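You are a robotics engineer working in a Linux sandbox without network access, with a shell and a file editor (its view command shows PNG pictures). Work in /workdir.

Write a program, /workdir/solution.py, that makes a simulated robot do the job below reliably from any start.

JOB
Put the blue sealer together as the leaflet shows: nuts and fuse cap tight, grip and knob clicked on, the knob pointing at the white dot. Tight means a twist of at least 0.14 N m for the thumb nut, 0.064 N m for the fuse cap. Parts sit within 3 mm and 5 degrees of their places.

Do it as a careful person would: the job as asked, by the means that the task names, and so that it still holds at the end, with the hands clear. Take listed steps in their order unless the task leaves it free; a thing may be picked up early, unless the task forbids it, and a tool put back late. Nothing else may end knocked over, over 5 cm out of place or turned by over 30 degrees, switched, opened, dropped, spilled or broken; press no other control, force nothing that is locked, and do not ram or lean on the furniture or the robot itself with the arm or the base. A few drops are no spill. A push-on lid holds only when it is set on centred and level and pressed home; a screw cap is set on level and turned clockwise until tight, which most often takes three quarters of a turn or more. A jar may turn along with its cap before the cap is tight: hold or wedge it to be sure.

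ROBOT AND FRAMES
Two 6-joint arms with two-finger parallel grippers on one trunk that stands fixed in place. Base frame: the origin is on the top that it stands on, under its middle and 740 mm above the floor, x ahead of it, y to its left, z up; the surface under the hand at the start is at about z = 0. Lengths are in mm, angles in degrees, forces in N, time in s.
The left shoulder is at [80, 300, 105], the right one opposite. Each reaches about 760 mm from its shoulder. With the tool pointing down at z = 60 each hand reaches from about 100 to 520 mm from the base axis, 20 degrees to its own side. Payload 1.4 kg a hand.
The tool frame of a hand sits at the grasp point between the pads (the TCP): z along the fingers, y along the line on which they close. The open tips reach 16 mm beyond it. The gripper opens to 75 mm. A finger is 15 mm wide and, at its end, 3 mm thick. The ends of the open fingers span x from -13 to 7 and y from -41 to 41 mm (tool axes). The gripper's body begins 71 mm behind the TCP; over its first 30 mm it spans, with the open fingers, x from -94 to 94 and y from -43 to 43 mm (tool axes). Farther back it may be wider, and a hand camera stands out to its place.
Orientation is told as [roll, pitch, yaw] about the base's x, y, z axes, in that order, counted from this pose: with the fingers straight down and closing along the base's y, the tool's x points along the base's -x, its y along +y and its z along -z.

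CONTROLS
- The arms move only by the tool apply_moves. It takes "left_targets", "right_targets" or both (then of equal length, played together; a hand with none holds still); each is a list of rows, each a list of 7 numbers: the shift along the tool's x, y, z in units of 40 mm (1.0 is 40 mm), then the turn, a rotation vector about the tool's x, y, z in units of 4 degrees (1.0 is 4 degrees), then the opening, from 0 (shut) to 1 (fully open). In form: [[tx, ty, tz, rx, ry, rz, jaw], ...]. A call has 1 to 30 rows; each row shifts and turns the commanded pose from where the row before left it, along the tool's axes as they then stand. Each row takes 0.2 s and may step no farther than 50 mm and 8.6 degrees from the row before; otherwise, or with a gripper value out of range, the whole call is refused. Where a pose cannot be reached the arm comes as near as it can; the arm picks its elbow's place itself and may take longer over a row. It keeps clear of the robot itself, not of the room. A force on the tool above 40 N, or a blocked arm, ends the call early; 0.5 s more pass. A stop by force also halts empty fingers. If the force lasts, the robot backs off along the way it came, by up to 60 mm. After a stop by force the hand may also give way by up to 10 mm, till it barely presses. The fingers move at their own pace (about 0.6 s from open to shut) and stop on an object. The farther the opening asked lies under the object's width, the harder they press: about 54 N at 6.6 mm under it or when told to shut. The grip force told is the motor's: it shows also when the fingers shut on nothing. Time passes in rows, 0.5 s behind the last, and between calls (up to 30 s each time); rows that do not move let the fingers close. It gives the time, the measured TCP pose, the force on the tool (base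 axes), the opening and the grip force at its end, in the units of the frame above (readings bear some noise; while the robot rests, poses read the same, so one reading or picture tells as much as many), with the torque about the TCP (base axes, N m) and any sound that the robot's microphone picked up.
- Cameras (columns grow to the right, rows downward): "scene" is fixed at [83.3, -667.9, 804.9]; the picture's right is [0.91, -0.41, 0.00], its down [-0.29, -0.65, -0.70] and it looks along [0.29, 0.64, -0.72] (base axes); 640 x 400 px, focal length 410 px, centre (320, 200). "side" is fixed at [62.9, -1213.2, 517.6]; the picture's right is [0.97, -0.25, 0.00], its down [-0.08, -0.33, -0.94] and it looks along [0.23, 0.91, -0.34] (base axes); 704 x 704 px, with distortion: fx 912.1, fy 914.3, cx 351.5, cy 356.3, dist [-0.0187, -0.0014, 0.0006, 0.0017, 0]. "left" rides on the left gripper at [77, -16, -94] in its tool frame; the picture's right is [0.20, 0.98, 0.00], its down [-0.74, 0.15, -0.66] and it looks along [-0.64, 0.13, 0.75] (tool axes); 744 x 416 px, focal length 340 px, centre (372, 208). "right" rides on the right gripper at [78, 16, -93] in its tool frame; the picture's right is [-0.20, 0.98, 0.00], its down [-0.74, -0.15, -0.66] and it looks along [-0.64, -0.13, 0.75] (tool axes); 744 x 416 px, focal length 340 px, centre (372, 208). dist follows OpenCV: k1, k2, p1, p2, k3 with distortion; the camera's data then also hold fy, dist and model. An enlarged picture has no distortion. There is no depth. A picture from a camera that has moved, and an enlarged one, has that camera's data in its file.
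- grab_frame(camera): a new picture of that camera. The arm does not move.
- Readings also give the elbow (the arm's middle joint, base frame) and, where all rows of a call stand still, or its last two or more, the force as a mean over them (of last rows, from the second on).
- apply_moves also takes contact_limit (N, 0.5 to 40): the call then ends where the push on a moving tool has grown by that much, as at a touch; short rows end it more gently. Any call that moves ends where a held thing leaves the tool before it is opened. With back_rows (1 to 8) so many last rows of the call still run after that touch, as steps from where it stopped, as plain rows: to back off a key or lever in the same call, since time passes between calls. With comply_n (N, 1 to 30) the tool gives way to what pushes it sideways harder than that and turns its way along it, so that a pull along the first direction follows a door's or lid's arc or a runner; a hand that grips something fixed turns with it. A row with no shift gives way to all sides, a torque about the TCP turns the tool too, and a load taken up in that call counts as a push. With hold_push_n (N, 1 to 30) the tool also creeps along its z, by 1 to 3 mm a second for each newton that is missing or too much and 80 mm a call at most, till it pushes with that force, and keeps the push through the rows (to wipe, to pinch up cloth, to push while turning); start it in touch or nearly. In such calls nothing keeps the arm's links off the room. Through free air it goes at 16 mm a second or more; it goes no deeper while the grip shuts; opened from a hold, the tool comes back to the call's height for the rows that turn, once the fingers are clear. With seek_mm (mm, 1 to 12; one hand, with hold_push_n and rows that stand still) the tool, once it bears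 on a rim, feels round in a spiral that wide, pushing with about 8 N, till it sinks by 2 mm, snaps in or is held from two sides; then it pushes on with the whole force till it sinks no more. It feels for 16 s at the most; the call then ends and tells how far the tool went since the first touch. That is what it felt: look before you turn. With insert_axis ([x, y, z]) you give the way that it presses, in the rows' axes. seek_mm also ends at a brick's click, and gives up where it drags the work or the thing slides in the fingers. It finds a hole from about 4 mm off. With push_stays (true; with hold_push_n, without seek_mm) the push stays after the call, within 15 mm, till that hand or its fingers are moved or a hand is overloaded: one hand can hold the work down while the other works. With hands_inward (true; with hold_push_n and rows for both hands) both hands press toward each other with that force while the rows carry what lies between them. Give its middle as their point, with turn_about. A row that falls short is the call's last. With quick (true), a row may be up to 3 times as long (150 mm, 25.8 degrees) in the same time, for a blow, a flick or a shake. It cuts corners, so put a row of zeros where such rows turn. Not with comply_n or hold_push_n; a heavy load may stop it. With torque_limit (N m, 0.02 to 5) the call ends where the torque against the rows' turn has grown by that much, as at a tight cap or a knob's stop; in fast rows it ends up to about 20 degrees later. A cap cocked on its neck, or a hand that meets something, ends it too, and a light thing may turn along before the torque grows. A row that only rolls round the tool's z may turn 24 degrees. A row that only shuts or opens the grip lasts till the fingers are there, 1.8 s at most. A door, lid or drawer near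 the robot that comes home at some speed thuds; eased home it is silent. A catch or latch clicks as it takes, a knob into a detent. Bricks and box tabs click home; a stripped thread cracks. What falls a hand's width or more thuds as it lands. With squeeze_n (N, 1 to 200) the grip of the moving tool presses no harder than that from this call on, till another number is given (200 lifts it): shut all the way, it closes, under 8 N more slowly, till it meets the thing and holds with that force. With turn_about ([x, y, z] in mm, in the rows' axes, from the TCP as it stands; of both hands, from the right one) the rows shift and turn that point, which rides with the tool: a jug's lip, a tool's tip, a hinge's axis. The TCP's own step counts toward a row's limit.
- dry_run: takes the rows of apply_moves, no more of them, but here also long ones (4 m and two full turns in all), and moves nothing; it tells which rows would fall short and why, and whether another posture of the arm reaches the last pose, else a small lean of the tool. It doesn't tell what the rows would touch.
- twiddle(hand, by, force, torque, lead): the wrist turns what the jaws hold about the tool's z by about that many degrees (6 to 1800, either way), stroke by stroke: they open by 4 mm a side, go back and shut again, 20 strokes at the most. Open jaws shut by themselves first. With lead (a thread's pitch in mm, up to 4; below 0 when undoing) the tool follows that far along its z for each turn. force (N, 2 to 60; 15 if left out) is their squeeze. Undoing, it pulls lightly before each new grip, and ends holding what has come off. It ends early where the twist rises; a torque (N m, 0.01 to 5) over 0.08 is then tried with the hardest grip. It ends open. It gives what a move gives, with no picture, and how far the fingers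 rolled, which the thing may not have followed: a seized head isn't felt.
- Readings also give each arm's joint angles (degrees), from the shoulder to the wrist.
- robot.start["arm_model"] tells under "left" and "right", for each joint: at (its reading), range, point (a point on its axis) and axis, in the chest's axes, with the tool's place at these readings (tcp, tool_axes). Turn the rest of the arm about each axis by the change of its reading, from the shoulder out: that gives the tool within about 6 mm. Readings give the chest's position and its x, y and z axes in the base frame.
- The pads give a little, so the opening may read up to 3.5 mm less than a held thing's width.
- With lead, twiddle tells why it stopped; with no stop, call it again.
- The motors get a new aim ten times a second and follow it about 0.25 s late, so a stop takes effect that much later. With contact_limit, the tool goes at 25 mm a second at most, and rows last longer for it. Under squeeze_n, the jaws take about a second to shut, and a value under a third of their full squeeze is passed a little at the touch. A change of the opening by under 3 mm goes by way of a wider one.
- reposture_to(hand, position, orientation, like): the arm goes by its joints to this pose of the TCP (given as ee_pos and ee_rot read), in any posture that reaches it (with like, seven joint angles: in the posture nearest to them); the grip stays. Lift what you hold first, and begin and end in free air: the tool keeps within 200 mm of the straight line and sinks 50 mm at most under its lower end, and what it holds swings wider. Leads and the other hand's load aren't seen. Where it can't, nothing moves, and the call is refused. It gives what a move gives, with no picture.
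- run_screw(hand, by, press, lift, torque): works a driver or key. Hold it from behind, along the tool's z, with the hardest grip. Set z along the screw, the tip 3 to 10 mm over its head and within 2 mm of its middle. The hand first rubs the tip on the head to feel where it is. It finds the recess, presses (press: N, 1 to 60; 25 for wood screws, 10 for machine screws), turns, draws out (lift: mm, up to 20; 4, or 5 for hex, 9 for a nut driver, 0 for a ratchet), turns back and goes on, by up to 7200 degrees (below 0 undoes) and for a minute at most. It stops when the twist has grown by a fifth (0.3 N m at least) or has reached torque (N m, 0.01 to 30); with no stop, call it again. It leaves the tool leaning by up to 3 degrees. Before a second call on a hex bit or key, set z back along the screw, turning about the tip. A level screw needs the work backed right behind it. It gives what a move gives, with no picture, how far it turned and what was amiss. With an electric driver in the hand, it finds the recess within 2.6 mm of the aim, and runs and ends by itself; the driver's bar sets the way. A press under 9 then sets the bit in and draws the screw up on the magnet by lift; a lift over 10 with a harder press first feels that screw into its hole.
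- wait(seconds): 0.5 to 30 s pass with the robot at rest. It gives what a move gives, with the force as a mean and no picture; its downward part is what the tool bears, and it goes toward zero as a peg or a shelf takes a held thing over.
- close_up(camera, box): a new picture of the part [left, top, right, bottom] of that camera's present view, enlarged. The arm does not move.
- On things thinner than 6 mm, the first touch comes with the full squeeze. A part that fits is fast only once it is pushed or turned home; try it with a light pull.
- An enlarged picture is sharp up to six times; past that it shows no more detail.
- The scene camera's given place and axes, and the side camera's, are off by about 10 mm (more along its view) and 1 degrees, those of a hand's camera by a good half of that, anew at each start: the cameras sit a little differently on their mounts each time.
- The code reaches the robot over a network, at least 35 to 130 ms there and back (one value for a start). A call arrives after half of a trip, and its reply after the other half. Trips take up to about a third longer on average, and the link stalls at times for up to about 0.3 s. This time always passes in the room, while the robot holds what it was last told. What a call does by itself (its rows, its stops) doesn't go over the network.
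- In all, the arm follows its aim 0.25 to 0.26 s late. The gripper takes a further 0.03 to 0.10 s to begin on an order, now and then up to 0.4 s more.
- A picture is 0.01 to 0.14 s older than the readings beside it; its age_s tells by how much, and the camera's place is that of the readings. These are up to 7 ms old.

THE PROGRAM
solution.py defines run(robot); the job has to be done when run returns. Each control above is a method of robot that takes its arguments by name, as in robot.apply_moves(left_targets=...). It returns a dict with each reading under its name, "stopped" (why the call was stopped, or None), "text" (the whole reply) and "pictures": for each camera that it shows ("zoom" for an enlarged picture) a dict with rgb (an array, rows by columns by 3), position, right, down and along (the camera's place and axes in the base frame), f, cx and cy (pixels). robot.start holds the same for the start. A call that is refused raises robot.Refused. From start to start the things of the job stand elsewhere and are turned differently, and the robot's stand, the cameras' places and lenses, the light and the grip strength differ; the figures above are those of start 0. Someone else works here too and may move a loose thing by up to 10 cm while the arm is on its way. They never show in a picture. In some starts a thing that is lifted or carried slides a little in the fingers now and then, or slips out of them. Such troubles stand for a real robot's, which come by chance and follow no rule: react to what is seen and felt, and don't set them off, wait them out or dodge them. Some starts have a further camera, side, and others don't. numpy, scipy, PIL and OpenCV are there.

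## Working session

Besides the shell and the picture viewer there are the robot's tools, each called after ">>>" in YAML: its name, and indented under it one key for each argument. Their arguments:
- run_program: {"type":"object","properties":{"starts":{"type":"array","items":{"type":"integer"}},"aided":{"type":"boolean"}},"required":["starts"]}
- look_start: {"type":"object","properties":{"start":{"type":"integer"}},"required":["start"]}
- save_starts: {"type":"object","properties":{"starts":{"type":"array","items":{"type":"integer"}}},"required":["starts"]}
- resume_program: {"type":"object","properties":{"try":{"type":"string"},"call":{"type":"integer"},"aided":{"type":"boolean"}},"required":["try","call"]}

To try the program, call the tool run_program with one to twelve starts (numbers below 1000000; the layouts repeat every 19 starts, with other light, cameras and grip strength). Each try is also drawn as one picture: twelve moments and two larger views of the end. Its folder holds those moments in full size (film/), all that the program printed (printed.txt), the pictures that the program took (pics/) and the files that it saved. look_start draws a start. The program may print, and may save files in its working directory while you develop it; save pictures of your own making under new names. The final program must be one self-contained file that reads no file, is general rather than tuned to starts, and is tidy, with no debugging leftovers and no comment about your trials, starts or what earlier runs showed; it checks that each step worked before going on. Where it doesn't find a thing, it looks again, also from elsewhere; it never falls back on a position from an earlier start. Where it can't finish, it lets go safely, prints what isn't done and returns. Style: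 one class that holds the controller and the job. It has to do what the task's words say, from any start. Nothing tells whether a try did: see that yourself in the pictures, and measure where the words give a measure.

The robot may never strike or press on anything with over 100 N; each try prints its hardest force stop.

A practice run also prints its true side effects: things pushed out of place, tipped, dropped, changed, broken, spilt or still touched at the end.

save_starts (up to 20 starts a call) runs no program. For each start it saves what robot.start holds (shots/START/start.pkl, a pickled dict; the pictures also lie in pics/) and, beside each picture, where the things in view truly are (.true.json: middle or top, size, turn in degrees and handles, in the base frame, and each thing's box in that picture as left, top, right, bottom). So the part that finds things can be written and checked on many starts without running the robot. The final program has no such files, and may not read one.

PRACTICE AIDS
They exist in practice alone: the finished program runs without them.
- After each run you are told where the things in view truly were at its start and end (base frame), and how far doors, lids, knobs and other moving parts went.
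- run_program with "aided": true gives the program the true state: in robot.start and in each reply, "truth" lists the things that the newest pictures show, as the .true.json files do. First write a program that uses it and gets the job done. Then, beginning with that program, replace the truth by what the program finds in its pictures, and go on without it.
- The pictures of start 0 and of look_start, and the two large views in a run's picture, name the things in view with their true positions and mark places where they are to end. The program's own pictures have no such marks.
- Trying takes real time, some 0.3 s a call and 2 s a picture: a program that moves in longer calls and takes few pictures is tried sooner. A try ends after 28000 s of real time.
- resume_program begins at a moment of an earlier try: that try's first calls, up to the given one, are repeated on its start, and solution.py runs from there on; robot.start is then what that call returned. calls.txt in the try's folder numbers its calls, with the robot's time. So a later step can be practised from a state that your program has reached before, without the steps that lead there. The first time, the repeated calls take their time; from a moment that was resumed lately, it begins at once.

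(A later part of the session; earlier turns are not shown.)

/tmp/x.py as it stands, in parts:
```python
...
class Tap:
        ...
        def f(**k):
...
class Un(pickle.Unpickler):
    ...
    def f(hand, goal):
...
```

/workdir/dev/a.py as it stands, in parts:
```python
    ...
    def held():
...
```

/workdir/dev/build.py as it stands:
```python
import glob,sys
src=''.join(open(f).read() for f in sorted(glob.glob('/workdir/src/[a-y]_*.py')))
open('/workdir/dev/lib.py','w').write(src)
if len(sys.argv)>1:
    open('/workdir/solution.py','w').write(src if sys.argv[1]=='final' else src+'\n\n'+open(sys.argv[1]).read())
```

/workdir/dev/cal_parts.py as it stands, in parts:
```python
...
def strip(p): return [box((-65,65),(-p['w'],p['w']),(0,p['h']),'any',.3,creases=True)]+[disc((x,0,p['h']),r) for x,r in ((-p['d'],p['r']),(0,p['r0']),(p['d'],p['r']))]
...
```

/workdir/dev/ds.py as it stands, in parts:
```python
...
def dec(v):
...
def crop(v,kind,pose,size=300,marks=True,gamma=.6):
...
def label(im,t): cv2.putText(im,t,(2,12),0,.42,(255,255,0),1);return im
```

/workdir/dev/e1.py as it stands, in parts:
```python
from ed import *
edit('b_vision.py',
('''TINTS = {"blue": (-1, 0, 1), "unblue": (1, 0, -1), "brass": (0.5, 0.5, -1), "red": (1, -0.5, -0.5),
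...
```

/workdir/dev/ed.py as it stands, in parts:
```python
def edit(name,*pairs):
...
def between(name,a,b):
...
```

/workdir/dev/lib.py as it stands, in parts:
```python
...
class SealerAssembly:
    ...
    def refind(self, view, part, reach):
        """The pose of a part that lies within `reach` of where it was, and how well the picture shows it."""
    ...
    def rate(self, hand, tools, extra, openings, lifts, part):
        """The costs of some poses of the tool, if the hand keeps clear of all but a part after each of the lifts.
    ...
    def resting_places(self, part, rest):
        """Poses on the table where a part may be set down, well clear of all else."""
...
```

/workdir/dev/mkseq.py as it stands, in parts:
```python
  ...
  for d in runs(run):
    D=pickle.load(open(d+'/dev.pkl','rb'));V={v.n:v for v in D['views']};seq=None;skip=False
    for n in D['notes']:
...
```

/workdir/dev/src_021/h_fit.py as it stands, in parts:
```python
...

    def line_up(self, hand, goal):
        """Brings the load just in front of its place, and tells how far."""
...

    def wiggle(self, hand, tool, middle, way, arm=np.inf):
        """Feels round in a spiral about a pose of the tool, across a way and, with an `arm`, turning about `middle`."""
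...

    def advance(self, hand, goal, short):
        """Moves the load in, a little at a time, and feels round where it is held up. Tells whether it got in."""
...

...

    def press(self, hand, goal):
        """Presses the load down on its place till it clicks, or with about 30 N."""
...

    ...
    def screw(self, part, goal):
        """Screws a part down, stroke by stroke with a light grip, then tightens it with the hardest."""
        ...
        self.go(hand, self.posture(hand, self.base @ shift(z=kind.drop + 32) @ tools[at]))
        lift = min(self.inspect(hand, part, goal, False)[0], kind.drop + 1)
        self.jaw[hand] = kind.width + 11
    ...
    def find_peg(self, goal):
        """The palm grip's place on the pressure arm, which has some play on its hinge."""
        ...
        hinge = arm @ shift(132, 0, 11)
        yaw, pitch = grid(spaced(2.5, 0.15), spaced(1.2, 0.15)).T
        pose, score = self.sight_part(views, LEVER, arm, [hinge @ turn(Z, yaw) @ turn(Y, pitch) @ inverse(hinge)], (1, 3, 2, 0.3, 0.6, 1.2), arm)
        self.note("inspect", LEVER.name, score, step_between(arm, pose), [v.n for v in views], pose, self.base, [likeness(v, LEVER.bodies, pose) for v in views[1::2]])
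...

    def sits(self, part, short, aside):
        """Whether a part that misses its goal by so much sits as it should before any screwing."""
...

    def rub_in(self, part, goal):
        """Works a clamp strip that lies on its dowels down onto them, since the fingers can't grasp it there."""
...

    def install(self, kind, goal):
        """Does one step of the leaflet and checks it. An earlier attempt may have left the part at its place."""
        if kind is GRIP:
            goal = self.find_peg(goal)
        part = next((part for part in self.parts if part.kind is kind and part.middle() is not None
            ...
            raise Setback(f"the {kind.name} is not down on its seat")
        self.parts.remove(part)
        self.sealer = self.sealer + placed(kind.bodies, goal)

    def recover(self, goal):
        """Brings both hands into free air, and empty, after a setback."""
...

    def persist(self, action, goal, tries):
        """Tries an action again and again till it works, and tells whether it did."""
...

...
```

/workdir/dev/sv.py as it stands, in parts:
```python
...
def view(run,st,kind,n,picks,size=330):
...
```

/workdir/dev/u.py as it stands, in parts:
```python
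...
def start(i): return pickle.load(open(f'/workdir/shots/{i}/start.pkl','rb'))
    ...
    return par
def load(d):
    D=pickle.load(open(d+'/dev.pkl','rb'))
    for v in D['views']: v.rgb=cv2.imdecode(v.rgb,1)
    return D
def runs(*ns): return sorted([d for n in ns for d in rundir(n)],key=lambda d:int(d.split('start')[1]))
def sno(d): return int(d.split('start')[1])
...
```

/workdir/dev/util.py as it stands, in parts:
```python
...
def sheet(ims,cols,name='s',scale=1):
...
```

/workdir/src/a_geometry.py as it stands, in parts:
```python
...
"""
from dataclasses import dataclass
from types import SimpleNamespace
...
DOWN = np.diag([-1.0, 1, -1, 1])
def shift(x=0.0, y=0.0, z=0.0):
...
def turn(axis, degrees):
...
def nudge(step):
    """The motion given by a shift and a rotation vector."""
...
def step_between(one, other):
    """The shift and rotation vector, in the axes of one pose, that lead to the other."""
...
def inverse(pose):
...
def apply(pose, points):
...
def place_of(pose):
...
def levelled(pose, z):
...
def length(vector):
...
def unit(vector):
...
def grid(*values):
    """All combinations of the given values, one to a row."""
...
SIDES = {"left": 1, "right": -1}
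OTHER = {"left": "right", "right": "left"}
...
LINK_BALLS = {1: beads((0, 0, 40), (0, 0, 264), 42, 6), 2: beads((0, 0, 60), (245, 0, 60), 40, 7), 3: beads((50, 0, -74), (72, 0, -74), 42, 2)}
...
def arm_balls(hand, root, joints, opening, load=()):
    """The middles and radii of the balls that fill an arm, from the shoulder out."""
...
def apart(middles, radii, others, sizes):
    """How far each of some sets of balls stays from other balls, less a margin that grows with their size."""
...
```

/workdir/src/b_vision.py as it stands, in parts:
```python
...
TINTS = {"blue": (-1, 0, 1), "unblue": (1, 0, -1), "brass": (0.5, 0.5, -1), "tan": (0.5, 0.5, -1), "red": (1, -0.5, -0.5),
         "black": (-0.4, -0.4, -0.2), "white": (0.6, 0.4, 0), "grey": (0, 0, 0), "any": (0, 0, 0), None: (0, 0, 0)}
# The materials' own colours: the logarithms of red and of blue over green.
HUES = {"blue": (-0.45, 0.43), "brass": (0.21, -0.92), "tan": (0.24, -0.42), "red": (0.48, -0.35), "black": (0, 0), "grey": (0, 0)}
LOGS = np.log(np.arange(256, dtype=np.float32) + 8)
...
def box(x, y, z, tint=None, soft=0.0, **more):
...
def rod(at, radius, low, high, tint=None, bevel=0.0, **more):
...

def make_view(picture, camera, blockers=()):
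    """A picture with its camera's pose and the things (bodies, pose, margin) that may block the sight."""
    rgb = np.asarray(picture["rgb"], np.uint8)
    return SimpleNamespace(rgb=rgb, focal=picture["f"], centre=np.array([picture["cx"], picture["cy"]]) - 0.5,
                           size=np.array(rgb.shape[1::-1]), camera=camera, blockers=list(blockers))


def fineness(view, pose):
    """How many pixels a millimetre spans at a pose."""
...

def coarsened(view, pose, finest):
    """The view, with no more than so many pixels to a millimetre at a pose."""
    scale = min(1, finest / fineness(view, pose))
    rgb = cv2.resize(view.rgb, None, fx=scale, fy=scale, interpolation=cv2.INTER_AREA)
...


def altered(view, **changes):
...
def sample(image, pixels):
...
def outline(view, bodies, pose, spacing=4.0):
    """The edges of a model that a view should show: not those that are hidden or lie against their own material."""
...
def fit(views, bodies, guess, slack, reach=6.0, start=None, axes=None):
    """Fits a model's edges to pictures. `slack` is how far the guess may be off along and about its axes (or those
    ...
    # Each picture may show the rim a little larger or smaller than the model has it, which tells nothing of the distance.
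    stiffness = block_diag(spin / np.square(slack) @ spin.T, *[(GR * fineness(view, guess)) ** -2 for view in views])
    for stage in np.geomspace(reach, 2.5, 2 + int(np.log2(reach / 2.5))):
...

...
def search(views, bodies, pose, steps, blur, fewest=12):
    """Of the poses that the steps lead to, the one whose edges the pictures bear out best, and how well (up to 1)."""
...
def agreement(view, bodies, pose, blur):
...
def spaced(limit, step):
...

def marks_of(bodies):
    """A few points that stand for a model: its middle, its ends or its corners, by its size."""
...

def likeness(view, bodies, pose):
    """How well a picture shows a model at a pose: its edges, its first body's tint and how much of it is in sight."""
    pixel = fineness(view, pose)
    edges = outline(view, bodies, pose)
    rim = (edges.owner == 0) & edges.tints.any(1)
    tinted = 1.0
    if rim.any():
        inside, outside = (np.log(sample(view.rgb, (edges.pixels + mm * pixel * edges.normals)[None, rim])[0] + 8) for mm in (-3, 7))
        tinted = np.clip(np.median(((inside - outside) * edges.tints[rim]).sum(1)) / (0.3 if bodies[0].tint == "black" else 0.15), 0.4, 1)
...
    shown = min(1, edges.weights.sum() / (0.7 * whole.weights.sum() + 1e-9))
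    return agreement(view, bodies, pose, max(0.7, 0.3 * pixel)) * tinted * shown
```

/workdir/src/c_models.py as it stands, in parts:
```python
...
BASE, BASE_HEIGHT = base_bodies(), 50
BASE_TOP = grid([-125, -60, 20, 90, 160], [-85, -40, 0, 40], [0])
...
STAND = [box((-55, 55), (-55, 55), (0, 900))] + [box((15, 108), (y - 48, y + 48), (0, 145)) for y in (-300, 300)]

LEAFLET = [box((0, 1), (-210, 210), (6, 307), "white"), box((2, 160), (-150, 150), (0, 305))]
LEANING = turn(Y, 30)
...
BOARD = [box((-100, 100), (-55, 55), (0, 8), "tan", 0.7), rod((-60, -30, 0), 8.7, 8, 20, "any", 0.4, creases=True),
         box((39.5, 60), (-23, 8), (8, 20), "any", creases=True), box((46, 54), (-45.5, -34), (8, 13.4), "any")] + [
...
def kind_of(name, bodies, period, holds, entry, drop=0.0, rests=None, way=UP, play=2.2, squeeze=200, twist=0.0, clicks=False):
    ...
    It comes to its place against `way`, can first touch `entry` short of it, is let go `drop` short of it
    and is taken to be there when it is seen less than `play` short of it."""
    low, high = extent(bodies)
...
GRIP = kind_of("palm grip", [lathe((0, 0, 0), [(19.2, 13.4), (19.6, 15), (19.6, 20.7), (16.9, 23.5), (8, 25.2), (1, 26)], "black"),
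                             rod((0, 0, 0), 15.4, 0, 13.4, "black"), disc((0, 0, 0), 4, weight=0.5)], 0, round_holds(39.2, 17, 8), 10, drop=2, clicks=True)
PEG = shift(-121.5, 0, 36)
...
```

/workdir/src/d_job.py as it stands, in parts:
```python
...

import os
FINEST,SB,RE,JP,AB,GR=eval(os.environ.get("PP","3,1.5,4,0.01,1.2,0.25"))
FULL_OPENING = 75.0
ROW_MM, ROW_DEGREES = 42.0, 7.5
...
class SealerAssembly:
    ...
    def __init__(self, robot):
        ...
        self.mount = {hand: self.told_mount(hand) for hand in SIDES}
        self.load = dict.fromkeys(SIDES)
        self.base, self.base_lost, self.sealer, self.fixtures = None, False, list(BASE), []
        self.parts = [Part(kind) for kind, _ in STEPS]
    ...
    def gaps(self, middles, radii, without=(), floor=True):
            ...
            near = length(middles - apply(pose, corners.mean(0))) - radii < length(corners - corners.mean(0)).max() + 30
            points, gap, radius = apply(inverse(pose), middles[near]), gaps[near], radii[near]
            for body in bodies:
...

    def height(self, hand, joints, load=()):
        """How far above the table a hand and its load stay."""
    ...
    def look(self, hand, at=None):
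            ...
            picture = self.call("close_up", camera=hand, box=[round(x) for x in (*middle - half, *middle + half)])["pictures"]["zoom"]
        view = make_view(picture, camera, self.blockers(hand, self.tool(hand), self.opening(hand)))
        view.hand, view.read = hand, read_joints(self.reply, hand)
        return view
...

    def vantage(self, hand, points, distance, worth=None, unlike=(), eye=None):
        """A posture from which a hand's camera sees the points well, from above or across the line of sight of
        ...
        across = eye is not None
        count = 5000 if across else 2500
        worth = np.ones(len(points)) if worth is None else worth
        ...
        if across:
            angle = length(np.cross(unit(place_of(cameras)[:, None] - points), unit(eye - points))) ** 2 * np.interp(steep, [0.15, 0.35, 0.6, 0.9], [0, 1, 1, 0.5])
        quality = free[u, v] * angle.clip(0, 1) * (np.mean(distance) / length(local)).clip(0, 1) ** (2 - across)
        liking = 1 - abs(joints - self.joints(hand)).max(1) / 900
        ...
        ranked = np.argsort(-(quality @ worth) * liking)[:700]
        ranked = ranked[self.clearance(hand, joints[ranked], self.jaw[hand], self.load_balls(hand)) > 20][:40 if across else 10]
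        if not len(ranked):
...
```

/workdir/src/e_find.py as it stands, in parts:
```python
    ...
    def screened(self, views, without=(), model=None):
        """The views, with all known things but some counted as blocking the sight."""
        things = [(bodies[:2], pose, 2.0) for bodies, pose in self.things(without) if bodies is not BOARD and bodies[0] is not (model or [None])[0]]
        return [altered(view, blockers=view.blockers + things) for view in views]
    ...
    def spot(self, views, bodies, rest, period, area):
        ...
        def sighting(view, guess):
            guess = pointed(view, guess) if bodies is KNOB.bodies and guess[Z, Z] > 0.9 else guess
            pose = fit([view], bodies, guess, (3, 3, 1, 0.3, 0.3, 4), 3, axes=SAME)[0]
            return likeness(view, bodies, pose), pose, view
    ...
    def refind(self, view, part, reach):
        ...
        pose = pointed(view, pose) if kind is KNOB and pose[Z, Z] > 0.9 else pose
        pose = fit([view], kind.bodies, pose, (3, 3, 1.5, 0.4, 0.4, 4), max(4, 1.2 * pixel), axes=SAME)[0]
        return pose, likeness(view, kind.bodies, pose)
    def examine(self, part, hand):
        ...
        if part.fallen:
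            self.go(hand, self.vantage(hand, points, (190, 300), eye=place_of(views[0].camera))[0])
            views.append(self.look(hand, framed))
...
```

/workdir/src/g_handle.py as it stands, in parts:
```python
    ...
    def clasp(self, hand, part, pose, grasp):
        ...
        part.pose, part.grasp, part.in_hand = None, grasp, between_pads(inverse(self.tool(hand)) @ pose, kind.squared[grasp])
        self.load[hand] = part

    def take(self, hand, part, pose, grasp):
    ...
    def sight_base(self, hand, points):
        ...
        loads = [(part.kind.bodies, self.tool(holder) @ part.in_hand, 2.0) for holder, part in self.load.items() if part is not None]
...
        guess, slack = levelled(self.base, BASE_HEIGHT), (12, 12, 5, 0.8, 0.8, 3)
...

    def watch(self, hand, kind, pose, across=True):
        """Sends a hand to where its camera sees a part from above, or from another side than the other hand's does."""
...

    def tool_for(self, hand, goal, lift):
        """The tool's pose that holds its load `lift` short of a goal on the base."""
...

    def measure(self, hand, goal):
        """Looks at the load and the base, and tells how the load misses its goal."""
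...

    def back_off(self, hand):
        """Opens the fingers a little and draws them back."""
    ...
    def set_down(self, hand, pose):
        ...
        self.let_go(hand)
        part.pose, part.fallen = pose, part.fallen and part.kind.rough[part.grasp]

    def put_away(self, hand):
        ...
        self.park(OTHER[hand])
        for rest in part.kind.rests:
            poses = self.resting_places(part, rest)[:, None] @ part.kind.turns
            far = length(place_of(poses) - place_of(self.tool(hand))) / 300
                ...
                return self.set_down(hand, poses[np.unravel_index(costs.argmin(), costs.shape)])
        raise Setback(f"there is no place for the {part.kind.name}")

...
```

```bash
cd /workdir/dev; export OMP_NUM_THREADS=1; cat > /tmp/e.py <<'EOF'
import sys;sys.path.insert(0,'/workdir/dev')
from ed import *
edit('b_vision.py',('(GR * fineness','(0.3 * fineness'),
('def coarsened(view, pose, finest):\n    """The view, with no more than so many pixels to a millimetre at a pose."""\n    scale = min(1, finest / fineness(view, pose))',
 'def coarsened(view, pose):\n    """The view, with no more than three pixels to a millimetre at a pose: the models are no finer than that."""\n    scale = min(1, 3 / fineness(view, pose))'),
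('def marks_of(','''def distance_to(bodies, points):
    """How far points lie outside the boxes round some bodies."""
    beyond = [abs(points - body.middle) - body.half for body in bodies]
    return np.min([length(each.clip(0)) + each.max(-1).clip(None, 0) for each in beyond], 0)


def marks_of('''))
edit('c_models.py',('round_holds(39.2, 17, 8), 10, drop=2, clicks=True)','round_holds(39.2, 17, 8), 10, drop=2, play=3.5, clicks=True)'),
('[rod((0, 0, 0), 15.4, 0, 13.4','XXX') if 0 else ('and is taken to be there when it is seen less than `play` short of it."""','and is taken to be there when it is seen less than `play` from it."""'))
edit('d_job.py',(between('d_job.py','import os\nFINEST','FULL_OPENING = 75.0'),''),
(between('d_job.py','            points, gap, radius = apply(inverse(pose), middles[near])','    def height('),
'''            gaps[near] = np.minimum(gaps[near], distance_to(bodies, apply(inverse(pose), middles[near])) - radii[near])
        return gaps

    def clearance(self, hand, joints, opening, load=(), without=(), other=None, aloof=0):
        """How far the arm, in each of the given postures, stays from everything. The robot itself keeps it well
        away from its trunk and shoulders, and it is to stay `aloof` from the other arm."""
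        joints, rival = np.atleast_2d(joints), OTHER[hand]
        middles, radii = arm_balls(hand, self.roots[hand], joints, opening, load)
        upper_arm, wrist, body = len(LINK_BALLS[1]), sum(map(len, LINK_BALLS.values())), len(radii) - len(load)
        gaps = self.gaps(middles[:, upper_arm:], radii[upper_arm:], without).min(1)
        gaps = np.minimum(gaps, (distance_to(STAND, middles[:, upper_arm:body]) - radii[upper_arm:body]).min(1) - 26)
        for i in range(upper_arm + 4):
            gaps = np.minimum(gaps, (length(middles[:, wrist:] - middles[:, i:i + 1]) - radii[wrist:] - radii[i]).min(1) - 18 * (i < upper_arm))
        others = arm_balls(rival, self.roots[rival], self.joints(rival) if other is None else other, self.opening(rival),
                           () if self.load[rival] in without else self.load_balls(rival))
        return np.minimum(gaps, apart(middles, radii, *others) - aloof)

'''),
(between('d_job.py','    def vantage(','        count = 5000'),
'''    def vantage(self, hand, points, distance, worth=None, unlike=(), crossing=()):
        """A posture from which a hand's camera sees the points well, from above or `crossing` some directions,
        and how well it sees each. Postures far from those in `unlike` are preferred."""
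        across = len(crossing) > 0
'''),
('''            angle = length(np.cross(unit(place_of(cameras)[:, None] - points), unit(eye - points))) ** 2 * np.interp(steep, [0.15, 0.35, 0.6, 0.9], [0, 1, 1, 0.5])
''','''            angle = (1 - (unit(place_of(cameras)[:, None] - points) @ np.transpose(crossing)) ** 2).prod(-1)
            angle *= np.interp(steep, [0.15, 0.35, 0.6, 0.9], [0, 1, 1, 0.5])
'''),
('self.load_balls(hand)) > 20][:40','self.load_balls(hand), aloof=30) > 18][:40'))
edit('e_find.py',
('[(bodies[:2], pose, 2.0) for bodies, pose in self.things(without) if bodies is not BOARD and bodies[0] is not (model or [None])[0]]',
 '[(bodies[bodies is BOARD:2], pose, 2.0) for bodies, pose in self.things(without) if bodies[0] is not (model or [None])[0]]'),
('eye=place_of(views[0].camera))[0])','crossing=[unit(place_of(views[0].camera) - part.middle())])[0])'),
('pose, (3, 3, 1.5, 0.4, 0.4, 4), max','pose, (3, 3, 0.3, 0.4, 0.4, 4), max'),
('guess, (3, 3, 1, 0.3, 0.3, 4), 3, axes','guess, (3, 3, 0.3, 0.3, 0.3, 4), 3, axes'))
edit('g_handle.py',
('        seen = [altered(view, blockers=view.blockers + loads) for view in views]','        seen = [altered(view, blockers=view.blockers + loads) for view in self.screened(views, (), BASE)]'),
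(between('g_handle.py','    def watch(','    def tool_for('),
'''    def watch(self, hand, kind, pose, crossing=()):
        """Sends a hand to where its camera sees a part and the base, from above or `crossing` some directions."""
        top = apply(pose, grid(np.linspace(kind.low[X], kind.high[X], 5), [0], [kind.high[Z]]))
        points, worth = np.vstack([top, top - 15 * UP, apply(self.base, BASE_TOP)]), np.repeat([1, 0.25], [10, len(BASE_TOP)])
        self.jaw[hand] = FULL_OPENING
        self.go(hand, self.vantage(hand, points, (200, 400) if len(crossing) else (170, 260), worth, crossing=crossing)[0])

    def gather(self, kind, pose):
        """Sends both hands to look at a place on the base, and tells the one that looks from above."""
        hand = self.nearest(place_of(pose))
        self.park(OTHER[hand])
        self.watch(hand, kind, pose)
        self.watch(OTHER[hand], kind, pose, [unit(place_of(self.tool(hand) @ self.mount[hand]) - place_of(pose))])
        return hand

    def sight_part(self, views, kind, guess, start, slack, axes, loyalty=0.0):
        """Fits a part to pairs of whole and enlarged pictures, near a guess and near another start. The second fit
        wins only if it is better by `loyalty` for each millimetre that it lies from the first."""
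        fits = [fit(views if kind.long else views[1::2], kind.bodies, guess, slack, 4, pose, axes) for pose in (guess, start)]
        near, far = (np.mean([agreement(view, kind.bodies, pose, 1.2) for view in views[1::2]]) for pose, _ in fits)
        jump = length(apply(fits[0][0], kind.balls[:, :3]) - apply(fits[1][0], kind.balls[:, :3])).max()
        pose, score = fits[int(far > near + 0.01 + loyalty * min(jump, 6))]
        return pointed(views[1], pose) if kind is KNOB and pose[Z, Z] > 0.9 else pose, score

    def sight_moved(self, views, kind, guess, trials, slack):
        """Fits a part that may have been moved from a guess by some trial motions, which are tried in turns."""
        pose, views = guess, [coarsened(view, guess) for view in views]
        for motions in trials:
            pose = search(views[1::2], kind.bodies, pose, step_between(pose, motions @ pose), 1.8)[0]
        return self.sight_part(views, kind, guess, pose, slack, guess)

    def sight_load(self, hand, views):
        """Brings up to date how a part sits in the hand: across the hand's own line of sight, then along it.
        Tells how well the pictures show it."""
        part, tool = self.load[hand], self.tool(hand)
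        kind, pinch = part.kind, tool @ PINCH
        pose = guess = tool @ between_pads(part.in_hand, kind.squared[part.grasp])
        views = [coarsened(view, guess) for view in views]
        sight = unit((apply(part.in_hand, kind.middle)[0] * (kind is PIN or not kind.long) - place_of(self.mount[hand])) * (1, 0, 1))
        for some, deep, across in ((views[1:2], spaced(10, 5), spaced(9, 0.75)), (views[1::2], spaced(12, 0.75), spaced(1.5, 0.75))):
            steps = grid(deep, spaced(0.7, 0.7), across, [0], spaced(15, 1.5), [0])
            steps[:, :3] = steps[:, :3] @ np.array([sight, (0, 1, 0), np.cross(sight, (0, 1, 0))])
            pivot = pinch if kind.long else shift(*apply(pose, kind.middle)[0] - place_of(tool)) @ tool
            pose = search(some, kind.bodies, pose, step_between(pose, pivot @ nudge(steps) @ inverse(pivot) @ pose), 1.5)[0]
        slack, axes = ((3, 1.2, 2, 0.05, 4, 1.5), guess) if kind.long else ((3, 1, 2, 0.3, 3, 0.3), tool)
        pose, score = self.sight_part(views, kind, guess, pose, slack, axes, 0.012 * (kind is PIN or not kind.long))
        self.note("load", kind.name, score, step_between(pinch, pose @ inverse(guess) @ pinch), [v.n for v in views], pose, self.base, [agreement(v, kind.bodies, pose, 1.2) for v in views[1::2]])
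        if score > 0.4:
            part.in_hand = inverse(tool) @ pose
        return score

'''),
(between('g_handle.py','    def measure(','    def back_off('),
'''    def held_misses(self, hand, goal):
        part = self.load[hand]
        return self.misses(part.kind, self.tool(hand) @ part.in_hand, goal)

    def measure(self, hand, goal):
        """Looks at the base and at the load, unless that is hidden in its hole, and tells how it misses its goal."""
        part = self.load[hand]
        kind, sunk = part.kind, part.kind.entry - self.held_misses(hand, goal)[0]
        points = np.vstack([self.surroundings(kind, pose, 8) for pose in (self.base @ goal, self.tool(hand) @ part.in_hand)])
        if kind in (FUSE, PIN) and sunk > 6:
            self.observe(hand, points, False)
        elif self.sight_load(hand, self.observe(hand, points)) < 0.4 - 0.04 * self.setbacks and sunk < 1:
            raise Setback(f"the {kind.name} does not sit in the fingers as it should")
        self.note("misses", *self.held_misses(hand, goal), step_between(self.base @ goal, self.tool(hand) @ part.in_hand))
        return self.held_misses(hand, goal)

    def inspect(self, hand, part, goal, watched=True):
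        """Looks where a part is that should be at its goal, and tells how far short of it."""
        kind, place = part.kind, self.base @ goal
        self.grip(hand, FULL_OPENING)
        views = self.observe(hand, self.surroundings(kind, place, 14), watched)
        place, loose = self.base @ goal, watched and kind not in (FUSE, PIN)
        lift, x, y, yaw = grid(np.arange(-2, kind.entry + 2), spaced(4 * loose * (not kind.long), 1), spaced(4 * loose, 1),
                               spaced(600 / kind.high[X] * kind.long * loose, 70 / kind.high[X])).T
        trials = [self.base @ shift(*np.outer(lift, kind.way).T) @ goal @ shift(x, y) @ turn(Z, yaw) @ inverse(place),
                  place @ shift(spaced(12 * kind.long * loose, 0.7)) @ inverse(place)]
        slack = (3, 3, 4, 2 - 1.5 * kind.long, 2, 4) if loose else (*np.where(goal[:3, :3].T @ kind.way == 0, 0.3, 4), 0.3, 0.3, 0.3)
        part.pose, score = self.sight_moved(views, kind, place, trials, slack)
        self.note("inspect", kind.name, score, step_between(place, part.pose), [v.n for v in views], part.pose, self.base, [agreement(coarsened(v, place), kind.bodies, part.pose, 1.2) for v in views[1::2]])
        if score < 0.35:
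            part.lose()
            return np.inf
        return self.misses(kind, part.pose, goal)[0]

'''.replace("np.where(goal[:3, :3].T @ kind.way == 0, 0.3, 4)","0.3 + 4 * abs(kind.way @ goal[:3, :3])")),
(between('g_handle.py','        for rest in part.kind.rests:\n            poses = self.resting','        raise Setback(f"there is no place for'),
'''        hanging = DOWN @ part.in_hand
        for rest in part.kind.rests + [shift(z=max(-extent(part.kind.bodies, hanging)[0][Z], TIP + 2)) @ hanging]:
            poses = self.resting_places(part, rest)[:, None] @ part.kind.turns
            far = length(place_of(poses) - place_of(self.tool(hand))) / 300
            costs = self.rate(hand, poses @ inverse(part.in_hand), far, self.opening(hand) + 9, np.outer([1.5, 28], UP), part)
            if np.isfinite(costs).any():
                return self.set_down(hand, poses[np.unravel_index(costs.argmin(), costs.shape)])
'''))
edit('h_fit.py',
(between('h_fit.py','    def line_up(','    def wiggle('),
'''    def hover(self, hand, goal, lift):
        part = self.load[hand]
        self.arrive(hand, self.tool_for(hand, goal, lift), 0.8, apply(part.in_hand, part.kind.balls[:, :3]))

    def line_up(self, hand, goal, lift):
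        """Brings the load in line with its goal, `lift` short of it, and tells how far short it is then seen."""
        for attempt in range(4):
            self.hover(hand, goal, lift)
            short, aside = self.measure(hand, goal)
            if aside < 1 + 0.3 * attempt:
                break
        return short

'''),
(between('h_fit.py','    def advance(','    def press('),
'''    def peck(self, hand, goal, short):
        """Taps round about the mouth where the load is held up. Gives the goal, shifted to where it went in."""
        way = self.load[hand].kind.way
        for count in range(1, 13):
            angle = 2.4 * count + self.setbacks
            near = shift(*1.15 * np.sqrt(count) * (np.array([np.cos(angle), 0, 0]) + np.sin(angle) * np.cross(way, (1, 0, 0)))) @ goal
            self.glide(hand, self.tool_for(hand, near, short + 4))
            self.hover(hand, near, short + 4)
            self.glide(hand, self.tool_for(hand, near, short - 5), pace=2)
            if self.held_misses(hand, goal)[0] < short - 2.5:
                return near
        return goal

    def advance(self, hand, goal, short):
        """Moves the load in, a little at a time, and feels round where it is held up. Tells whether it got in."""
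        part, snags, snagged = self.load[hand], 0, False
        kind, way = part.kind, self.base[:3, :3] @ part.kind.way
        while snags < 3:
            at_mouth = short > kind.entry - 2.5
            depth = max(min(short, kind.entry) - (5.5 if snagged or at_mouth else 10), kind.drop - 1.5)
            if snagged and at_mouth and (snags > 1 or kind in (PIN, CAP)):
                goal = self.peck(hand, goal, short)
            else:
                self.glide(hand, self.tool_for(hand, goal, depth), pace=2)
                if snagged:
                    self.wiggle(hand, self.tool_for(hand, goal, depth), place_of(self.base @ goal), way, 100 if kind.long and way[Z] > 0.5 else np.inf)
            before, (short, aside) = short, self.measure(hand, goal)
            if part.clicked or short < min(kind.entry - 1.6, kind.drop + kind.play + 0.8) and aside < 3:
                if kind in (BAR, COVER, LEVER) and aside > 1.1:
                    self.line_up(hand, goal, 2)
                self.glide(hand, self.tool_for(hand, goal, kind.drop - (5 if kind is PIN else 1.5)), pace=2.5)
                return True
            snagged = short > min(before, kind.entry) - 2 or short > depth + 4
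            snags += snagged
        return False

    def insert(self, hand, goal):
        """Brings the load into its place, as far as it is to be held."""
        part = self.load[hand]
        kind = part.kind
        if not self.at_place(kind, apply(self.tool(hand) @ part.in_hand, kind.middle)[0], goal):
            self.go(hand, self.posture(hand, shift(z=16) @ self.tool_for(hand, goal, kind.entry + 5)))
        self.watch(OTHER[hand], kind, self.base @ shift(*(kind.entry + 3) * kind.way) @ goal, self.tool(hand)[:3, (X, Z)].T)
        short, aside = self.measure(hand, goal)
        for _ in range(2):
            posture = self.posture(hand, self.tool_for(hand, goal, kind.drop))
            if self.clearance(hand, posture, self.opening(hand), (), [part], PARKED)[0] < -4 - self.setbacks:
                raise Setback(f"the {kind.name} has shifted too far in the fingers")
            if short > kind.entry - 1.6 or aside > 3:
                if short < kind.entry + 2:
                    self.glide(hand, shift(*(kind.entry + 4 - short) * self.base[:3, :3] @ kind.way) @ self.tool(hand))
                short = self.line_up(hand, goal, kind.entry + 4)
            if self.advance(hand, goal, short):
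                return
            short, aside = self.held_misses(hand, goal)[0], np.inf
        raise Setback(f"the {kind.name} does not go in")

'''),
('self.inspect(hand, part, goal, False)[0], kind.drop + 1)','self.inspect(hand, part, goal, False), kind.drop + 1)'),
('self.sight_part(views, LEVER, arm, [hinge @ turn(Z, yaw) @ turn(Y, pitch) @ inverse(hinge)], (1, 3, 2, 0.3, 0.6, 1.2), arm)',
 'self.sight_moved(views, LEVER, arm, [hinge @ turn(Z, yaw) @ turn(Y, pitch) @ inverse(hinge)], (1, 3, 2, 0.3, 0.6, 1.2))'),
('spaced(2.5, 0.15), spaced(1.2, 0.15)','spaced(3.5, 0.15), spaced(1.2, 0.15)'),
(between('h_fit.py','    def sits(','    def rub_in('),
'''    def sits(self, part, goal):
        """Whether a part was last seen sitting as it should before any screwing."""
        if part is None or part.pose is None:
            return False
        kind, play = part.kind, part.kind.play + min(0.25 * self.setbacks, 1)
        short, aside = self.misses(kind, part.pose, goal)
        return (part.clicked or not kind.clicks or self.setbacks > 2) and short < play + (kind.drop if kind.twist else 0) and aside < play

'''),
(between('h_fit.py','        if kind is GRIP:\n            goal = self.find_peg','        self.parts.remove(part)'),
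'''        place = self.find_peg(goal) if kind is GRIP else goal
        part = next((part for part in self.parts if part.kind is kind and part.middle() is not None
                     and length(part.middle() - apply(self.base @ place, kind.middle)[0]) < kind.entry + 25), None)
        if part is not None:
            self.inspect(self.gather(kind, self.base @ place), part, place)
        if not self.sits(part, goal):
            if kind is STRIP and part is not None and part.pose is not None and self.setbacks % 3:
                self.rub_in(part, goal)
                hand = self.gather(kind, self.base @ goal)
            else:
                hand, place = self.fetch(kind, place, part)
                part = self.load[hand]
                self.insert(hand, place)
                if kind.clicks:
                    self.press(hand, place)
                if kind is GRIP and part.clicked and abs(place[Y, 3]) > 2:
                    place = shift(y=-place[Y, 3]) @ place
                    self.line_up(hand, place, 1)
                self.let_go(hand)
            self.inspect(hand, part, place)
            if not self.sits(part, goal):
                raise Setback(f"the {kind.name} does not sit right")
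        if kind.twist and self.inspect(self.screw(part, goal), part, goal, False) > 2.5 + self.setbacks / 2:
            raise Setback(f"the {kind.name} is not down on its seat")
'''))
EOF
python /tmp/e.py; python build.py; grep -n "def misses" -A6 ../src/g_handle.py
```

```text
181:    def misses(self, kind, pose, goal):
182-        """How far a part's ends are from their places at most: along the way that it comes, and across it."""
183-        gaps = apply(inverse(self.base) @ pose, kind.ends) - apply(goal, kind.ends)
184-        askew = 0.6 * abs(yaw_of(inverse(self.base @ goal) @ pose)) if kind is KNOB else 0
185-        return (gaps @ kind.way).max(), max(length(np.cross(gaps, kind.way)).max(), askew)
186-
187-    def at_place(self, kind, middle, goal):
```

```bash
cd /workdir/dev; export OMP_NUM_THREADS=1; cat > /tmp/e.py <<'EOF'
import sys;sys.path.insert(0,'/workdir/dev')
from ed import *
edit('a_geometry.py',('from dataclasses','from contextlib import suppress\nfrom dataclasses'))
edit('h_fit.py',
('''                hand, place = self.fetch(kind, place, part)
                part = self.load[hand]
                self.insert(hand, place)
                if kind.clicks:
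                    self.press(hand, place)
                if kind is GRIP and part.clicked and abs(place[Y, 3]) > 2:
                    place = shift(y=-place[Y, 3]) @ place
                    self.line_up(hand, place, 1)
''','''                hand, end = self.fetch(kind, place, part)
                part = self.load[hand]
                self.insert(hand, end)
                if kind.clicks:
                    self.press(hand, end)
                if kind is GRIP and abs(place[Y, 3]) > 2:
                    place, end = shift(y=-place[Y, 3]) @ np.array([place, end])
                    self.line_up(hand, end, 1)
'''),
(between('h_fit.py','    def recover(','    def persist('),
'''    def draw_clear(self, hand, goal):
        """Draws a hand back from whatever it is at."""
        part = self.load[hand]
        if part is not None and part.clicked:
            self.let_go(hand)
        elif part is not None and self.at_place(part.kind, apply(self.tool(hand) @ part.in_hand, part.kind.middle)[0], goal):
            self.glide(hand, shift(*self.base[:3, :3] @ part.kind.way * (part.kind.entry + 6)) @ self.tool(hand))
        if self.clearance(hand, self.joints(hand), self.opening(hand), self.load_balls(hand))[0] < 8:
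            if self.load[hand] is None:
                self.back_off(hand)
            self.glide(hand, shift(z=20) @ self.tool(hand))

    def recover(self, goal):
        """Brings both hands into free air, and empty, after a setback."""
        for hand in sorted(SIDES, key=lambda hand: self.load[hand] is not None):
            with suppress(Setback):
                self.draw_clear(hand, goal)
            if self.load[hand] is not None:
                self.put_away(hand)
        if self.base_lost:
            self.relocate_base()

'''))
edit('g_handle.py',
('        part.pose, part.fallen = pose, part.fallen and part.kind.rough[part.grasp]\n','        part.pose, part.fallen = pose, part.fallen or pose[Z, :3] @ part.kind.rests[0][Z, :3] < 0.9\n'),
('        self.load[hand] = part\n','        self.load[hand], part.fallen = part, part.fallen and kind.rough[grasp]\n'),
('            raise Setback(f"the {kind.name} does not sit in the fingers','            part.fallen = True\n            raise Setback(f"the {kind.name} does not sit in the fingers'))
edit('b_vision.py',
('size=np.array(rgb.shape[1::-1]), camera=camera, blockers=list(blockers))','size=np.array(rgb.shape[1::-1]), camera=camera, blockers=list(blockers), grey=grey)'),
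('def make_view(picture, camera, blockers=()):\n    """A picture with its camera\'s pose and the things (bodies, pose, margin) that may block the sight."""',
 'def hue_of(logs):\n    return logs[..., ::2] - logs[..., 1:2]\n\n\ndef make_view(picture, camera, blockers=(), grey=(0, 0)):\n    """A picture with its camera\'s pose, the things (bodies, pose, margin) that may block the sight and the hue of grey in it."""'),
(between('b_vision.py','def likeness(',None),
'''def likeness(view, bodies, pose):
    """How well a picture shows a model at a pose: by its edges, its main colour and how much of it is in sight."""
    pixel, edges = fineness(view, pose), outline(view, bodies, pose)
    main = next(body for body in bodies if body.tint in HUES)
    rim = edges.rim & np.array([body.tint == main.tint for body in bodies])[edges.owner]
    coloured = 0.5
    if rim.any():
        inside, outside = (np.log(sample(view.rgb, (edges.pixels + mm * pixel * edges.normals)[None, rim])[0] + 8) for mm in (-2.5, 6))
        coloured = np.interp(np.median(length(hue_of(inside) - view.grey - HUES[main.tint])), [0.25, 0.5], [1, 0.4])
        if main.tint == "black":
            coloured *= np.interp(np.median((inside - outside) @ TINTS["black"]), [0.12, 0.3], [0.4, 1])
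    whole = outline(altered(view, blockers=[], centre=view.centre + 1000, size=view.size + 2000), bodies, pose)
    shown = min(1, edges.weights.sum() / (0.7 * whole.weights.sum() + 1e-9))
    return agreement(view, bodies, pose, max(0.7, 0.3 * pixel)) * coloured * shown
'''))
edit('d_job.py',('        self.load = dict.fromkeys(SIDES)\n','        self.grey = {hand: np.median(hue_of(LOGS[robot.start["pictures"][hand]["rgb"]]), (0, 1)) for hand in SIDES}\n        self.load = dict.fromkeys(SIDES)\n'),
('self.blockers(hand, self.tool(hand), self.opening(hand)))\n        view.hand','self.blockers(hand, self.tool(hand), self.opening(hand)), self.grey[hand])\n        view.hand'))
edit('c_models.py',('LEAFLET = [box((0, 1), (-210, 210), (6, 307), "white"), box((2, 160), (-150, 150), (0, 305))]','LEAFLET = [box((0, 1), (-210, 210), (6, 307), "white"), box((2, 160), (-150, 150), (0, 305))]'))
edit('b_vision.py',('"black": (0, 0), "grey": (0, 0)}','"black": (0, 0), "grey": (0, 0),\n        "white": (0, 0)}'))
EOF
python /tmp/e.py; python build.py; python - <<'EOF'
s=open('u.py').read()
s=s.replace("    for v in D['views']: v.rgb=cv2.imdecode(v.rgb,1)\n","    for v in D['views']: v.rgb=cv2.imdecode(v.rgb,1)\n    greys(D)\n")
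s=s.replace("def load(d):","def greys(D):\n    g={h:np.median(hue_of(LOGS[np.uint8(D['start']['pictures'][h]['rgb'])]),(0,1)) for h in SIDES}\n    for v in D['views']: v.grey=g[v.hand]\ndef load(d):")
open('u.py','w').write(s)
for f in('mkset.py','mkseq.py'):
    s=open(f).read().replace("V={v.n:v for v in D['views']}","greys(D);V={v.n:v for v in D['views']}");open(f,'w').write(s)
s=open('fake.py').read().replace("COL={","COL={'tan':(190,150,100),'grey':(150,150,150),");open('fake.py','w').write(s)
EOF
python mkset.py 20 21; cat > lk.py <<'EOF'
from ds import *
class R: pass
s=SealerAssembly.__new__(SealerAssembly);s.screened=lambda views,*a:views
res={}
for e in S:
    if e['what'] not in('examined','before'): continue
    k=KINDS[e['kind']];v=dec(e['views'][0]);part=Part(k,e['pose'])
    if k is FUSE and e['pose'][2,2]>.9: part.pose=levelled(e['pose'],8);m=place_of(e['pose']);c=place_of(v.camera);part.pose[:3,3]=m+(c-m)*(8-m[2])/(c-m)[2];v.blockers=v.blockers+[(BOARD[1:2],part.pose@shift(60,30,-8),2.)]
    p,sc=s.refind(v,part,7 if e['what']=='before' else 12);m=apply(p,k.middle)[0]
    off=np.inf if e['truth'] is None else length((m-e['truth']['centre'])[:2])
    res.setdefault(e['kind'],[]).append((sc,off,e['what'][0],e['start'],e['n'],e['score']))
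for k,r in res.items():
    t=sorted(x for x in r if x[1]<9);f=sorted(x for x in r if x[1]>=9)[::-1]
    print(k,len(t),'true med %.2f (old %.2f)'%(np.median([x[0] for x in t]),np.median([x[5] for x in t])),'lowest',*['%.2f%s%d/%d'%(x[0],*x[2:5]) for x in t[:4]],'| false',*['%.2f%s%d/%d(%.0f)'%(x[0],*x[2:5],x[1]) for x in f[:5]])
EOF
python lk.py
```

```text
Traceback (most recent call last):
  File "/workdir/dev/mkset.py", line 8, in <module>
    if n[2]=='examined': views,pose,score=[V[k] for k in n[5]],n[6],max(n[4])
                                                         ~^^^
TypeError: 'int' object is not iterable
Traceback (most recent call last):
  File "/workdir/dev/lk.py", line 9, in <module>
    p,sc=s.refind(v,part,7 if e['what']=='before' else 12);m=apply(p,k.middle)[0]
         ~~~~~~~~^^^^^^^^^^^^^^^^^^^^^^^^^^^^^^^^^^^^^^^^^
  File "/workdir/dev/lib.py", line 1335, in refind
    return pose, likeness(view, kind.bodies, pose)
                 ~~~~~~~~^^^^^^^^^^^^^^^^^^^^^^^^^
  File "/workdir/dev/lib.py", line 514, in likeness
    coloured = np.interp(np.median(length(hue_of(inside) - view.grey - HUES[main.tint])), [0.25, 0.5], [1, 0.4])
                                                           ^^^^^^^^^
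AttributeError: 'types.SimpleNamespace' object has no attribute 'grey'
```

```bash
cd /workdir/dev; export OMP_NUM_THREADS=1; python mkset.py 21; python lk.py
```

```text
767
strip cover 32 true med 0.86 (old 0.59) lowest 0.69b10/77 0.69e9/76 0.73b2/38 0.73b5/8 | false
fuse 14 true med 0.63 (old 0.46) lowest 0.23e15/64 0.42b5/69 0.58e13/64 0.59e3/55 | false 0.36b15/142(140) 0.10b15/101(76) 0.09b13/88(172)
timer knob 21 true med 0.76 (old 0.77) lowest 0.09b13/141 0.56b13/99 0.57b15/216 0.64e15/152 | false 0.08b13/135(21)
fuse cap 25 true med 0.63 (old 0.71) lowest 0.28e13/144 0.44e15/250 0.46e5/169 0.49e2/346 | false
pressure arm 27 true med 0.69 (old 0.67) lowest 0.28b17/431 0.50b5/261 0.52b3/277 0.54b16/356 | false 0.07e9/361(54)
hinge pin 24 true med 0.77 (old 0.70) lowest 0.12e3/494 0.51b2/498 0.59b16/472 0.66e10/378 | false 0.29b17/531(712) 0.17e9/400(71) 0.06e17/481(713)
palm grip 21 true med 0.64 (old 0.57) lowest 0.35b2/606 0.39b10/485 0.40e0/781 0.41b3/588 | false
insulating bar 7 true med 0.84 (old 0.85) lowest 0.47b17/8 0.71b8/32 0.73e17/6 0.84e8/6 | false
heating element 6 true med 0.67 (old 0.62) lowest 0.47b17/122 0.51b8/109 0.62b8/189 0.72b17/176 | false 0.63b8/152(11)
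thumb nut 22 true med 0.90 (old 0.85) lowest 0.86e10/32 0.86e12/31 0.87e8/246 0.88e10/6 | false 0.01e12/97(20) 0.01b12/95(12)
clamp strip 10 true med 0.66 (old 0.69) lowest 0.05b9/143 0.51e9/207 0.62b9/159 0.66e12/297 | false 0.01e9/145(32)
```

```bash
cd /workdir/dev; export OMP_NUM_THREADS=1; cat > lv.py <<'EOF'
from ds import *
s=SealerAssembly.__new__(SealerAssembly);s.screened=lambda views,*a:views
ims=[]
for a in sys.argv[1:]:
    st,n=map(int,a.split('/'));e=[e for e in S if (e['start'],e['n'])==(st,n)][0];k=KINDS[e['kind']];v=dec(e['views'][0])
    p,sc=s.refind(v,Part(k,e['pose']),7 if e['what']=='before' else 12)
    ims.append(label(crop(v,k,p,260),f"{a} {sc:.2f} a{agreement(v,k.bodies,p,max(.7,.3*fineness(v,p))):.2f} f{fineness(v,p):.1f} t{e['truth']['tilt']}"))
sheet(ims,5,'s',1)
EOF
python lv.py 2/606 0/781 3/588 5/169 2/346 3/494 17/431 9/143 13/141 5/261
```

```text
(no output)
```

View /workdir/pics/s.png

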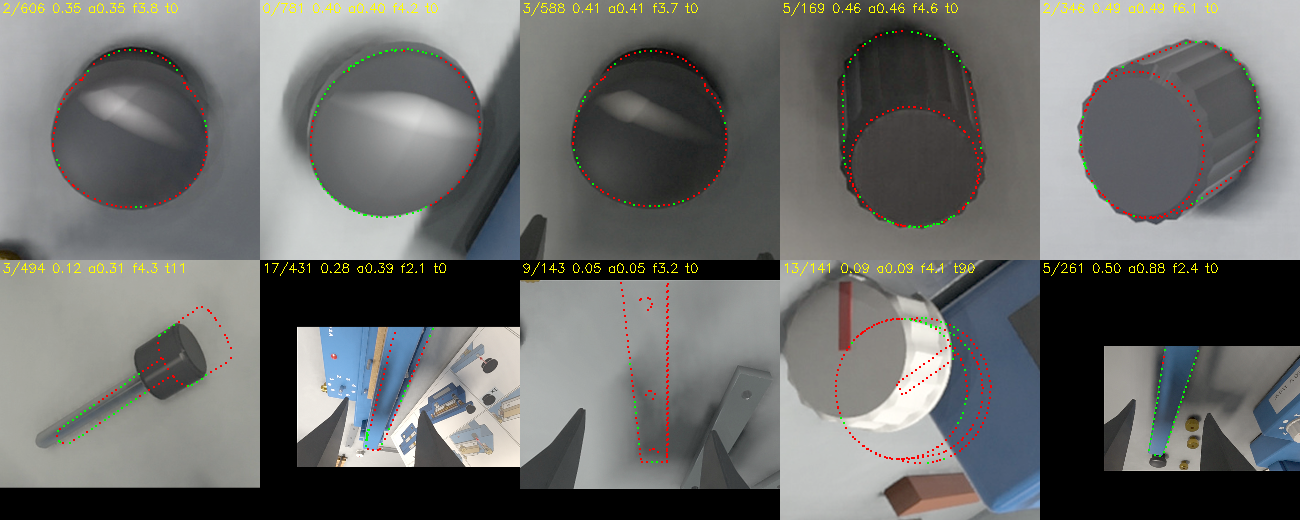

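```bash
cd /workdir/dev; export OMP_NUM_THREADS=1; sed -i 's/max(0.7, 0.3 \* pixel)) \* coloured/max(0.7, 0.45 * pixel)) * coloured/' ../src/b_vision.py; python build.py; python lk.py | cut -c1-170 | egrep "grip|cap|pin|fuse|strip"; cat mkcache.py; ls cache; (python p1.py 0 1 2 3 4 5 6 7 8 9 > /tmp/a.txt & python p1.py 10 11 12 13 14 15 16 17 18 > /tmp/b.txt; wait); cat /tmp/a.txt /tmp/b.txt | python -c "
import sys,re
for l in sys.stdin:
    w=l.split();print(*w[:2],*[x for x in re.findall(r'\w+:[^:]*?(?= \w+:|$)',l.strip()) if ' ' in x or 'FAIL' in x or int(re.findall(r'/(\d+)',x)[0])>4])"
```

```text
strip cover 32 true med 0.88 (old 0.59) lowest 0.72b10/77 0.72e9/76 0.73b2/38 0.76b5/8 | false
fuse 14 true med 0.65 (old 0.46) lowest 0.26e15/64 0.44b5/69 0.52b0/69 0.54e3/55 | false 0.31b15/142(140) 0.09b13/88(172) 0.08b15/101(76)
fuse cap 25 true med 0.70 (old 0.71) lowest 0.39e13/144 0.48e15/250 0.59e2/346 0.61b15/280 | false
hinge pin 24 true med 0.76 (old 0.70) lowest 0.15e3/494 0.49b2/498 0.68e16/470 0.69b16/456 | false 0.35b17/531(712) 0.19e9/400(71) 0.07e17/481(713)
palm grip 21 true med 0.71 (old 0.57) lowest 0.42e0/781 0.46b10/485 0.51b10/554 0.53b0/698 | false
clamp strip 10 true med 0.72 (old 0.69) lowest 0.07b9/143 0.51e9/207 0.61b9/159 0.65b9/228 | false 0.01e9/145(32)
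from u import *
for d in runs(*map(int,sys.argv[1:])):
    D=load(d)
    if sum(p is not None for n,p in D['parts'])<14: continue
    C={k:D[k] for k in ('offsets','mount','roots','base','limits','parts')};C['fixtures']=[(len(b),p) for b,p in D['fixtures']]
    C['key']=list(D['start']['left_ee_pos'])+list(D['start']['right_ee_pos']);pickle.dump(C,open(f'cache/{sno(d)}.pkl','wb'));print(sno(d),end=' ')
0.pkl
10.pkl
12.pkl
13.pkl
15.pkl
16.pkl
17.pkl
2.pkl
3.pkl
5.pkl
8.pkl
0 24 strip:r30/8 arm:r14/6r l10/1
1 16 strip:r14/10r l0/3 pin:l27/6
2 25 bar:l20/6 pin:l15/8r l13/4 grip:r0/3 l10/1
3 13 strip:l20/5 pin:l33/6
4 21 strip:r20/5 pin:l12/6r l13/3 grip:r0/3 l10/1
5 14 strip:r10/7 l0/3 pin:l15/8 r13/4
6 19 bar:l20/6 strip:r10/5 strip:r20/9r l10/3 pin:l9/6r r13/4
7 21 cover:l10/8r l10/2 strip:r10/5 arm:r0/4 l20/2 pin:l17/8r r13/4
8 12 cover:l14/8r l0/1 strip:r20/7 l0/3
9 16 strip:FAIL pin:l12/8r l20/5
10 19 strip:l20/5 pin:l7/6r l13/4
11 13 strip:r30/9 l0/3 pin:l7/6r l13/4
12 14 strip:r0/6 l0/3 arm:l22/7r l0/1
13 22 strip:l10/6 strip:r20/5 arm:l0/4 l0/1 pin:l13/5
14 18 strip:r30/7 grip:r0/3 l10/1
15 13 strip:r20/9r l0/3 pin:l36/8
16 14 arm:l10/6r l0/1 pin:l13/8r l13/4
17 18 bar:l10/5 strip:l20/5 strip:r10/6 l0/3 pin:l3/6 r23/4
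18 19 strip:r30/6 pin:l17/6r r13/4 grip:r14/5r l10/1
```

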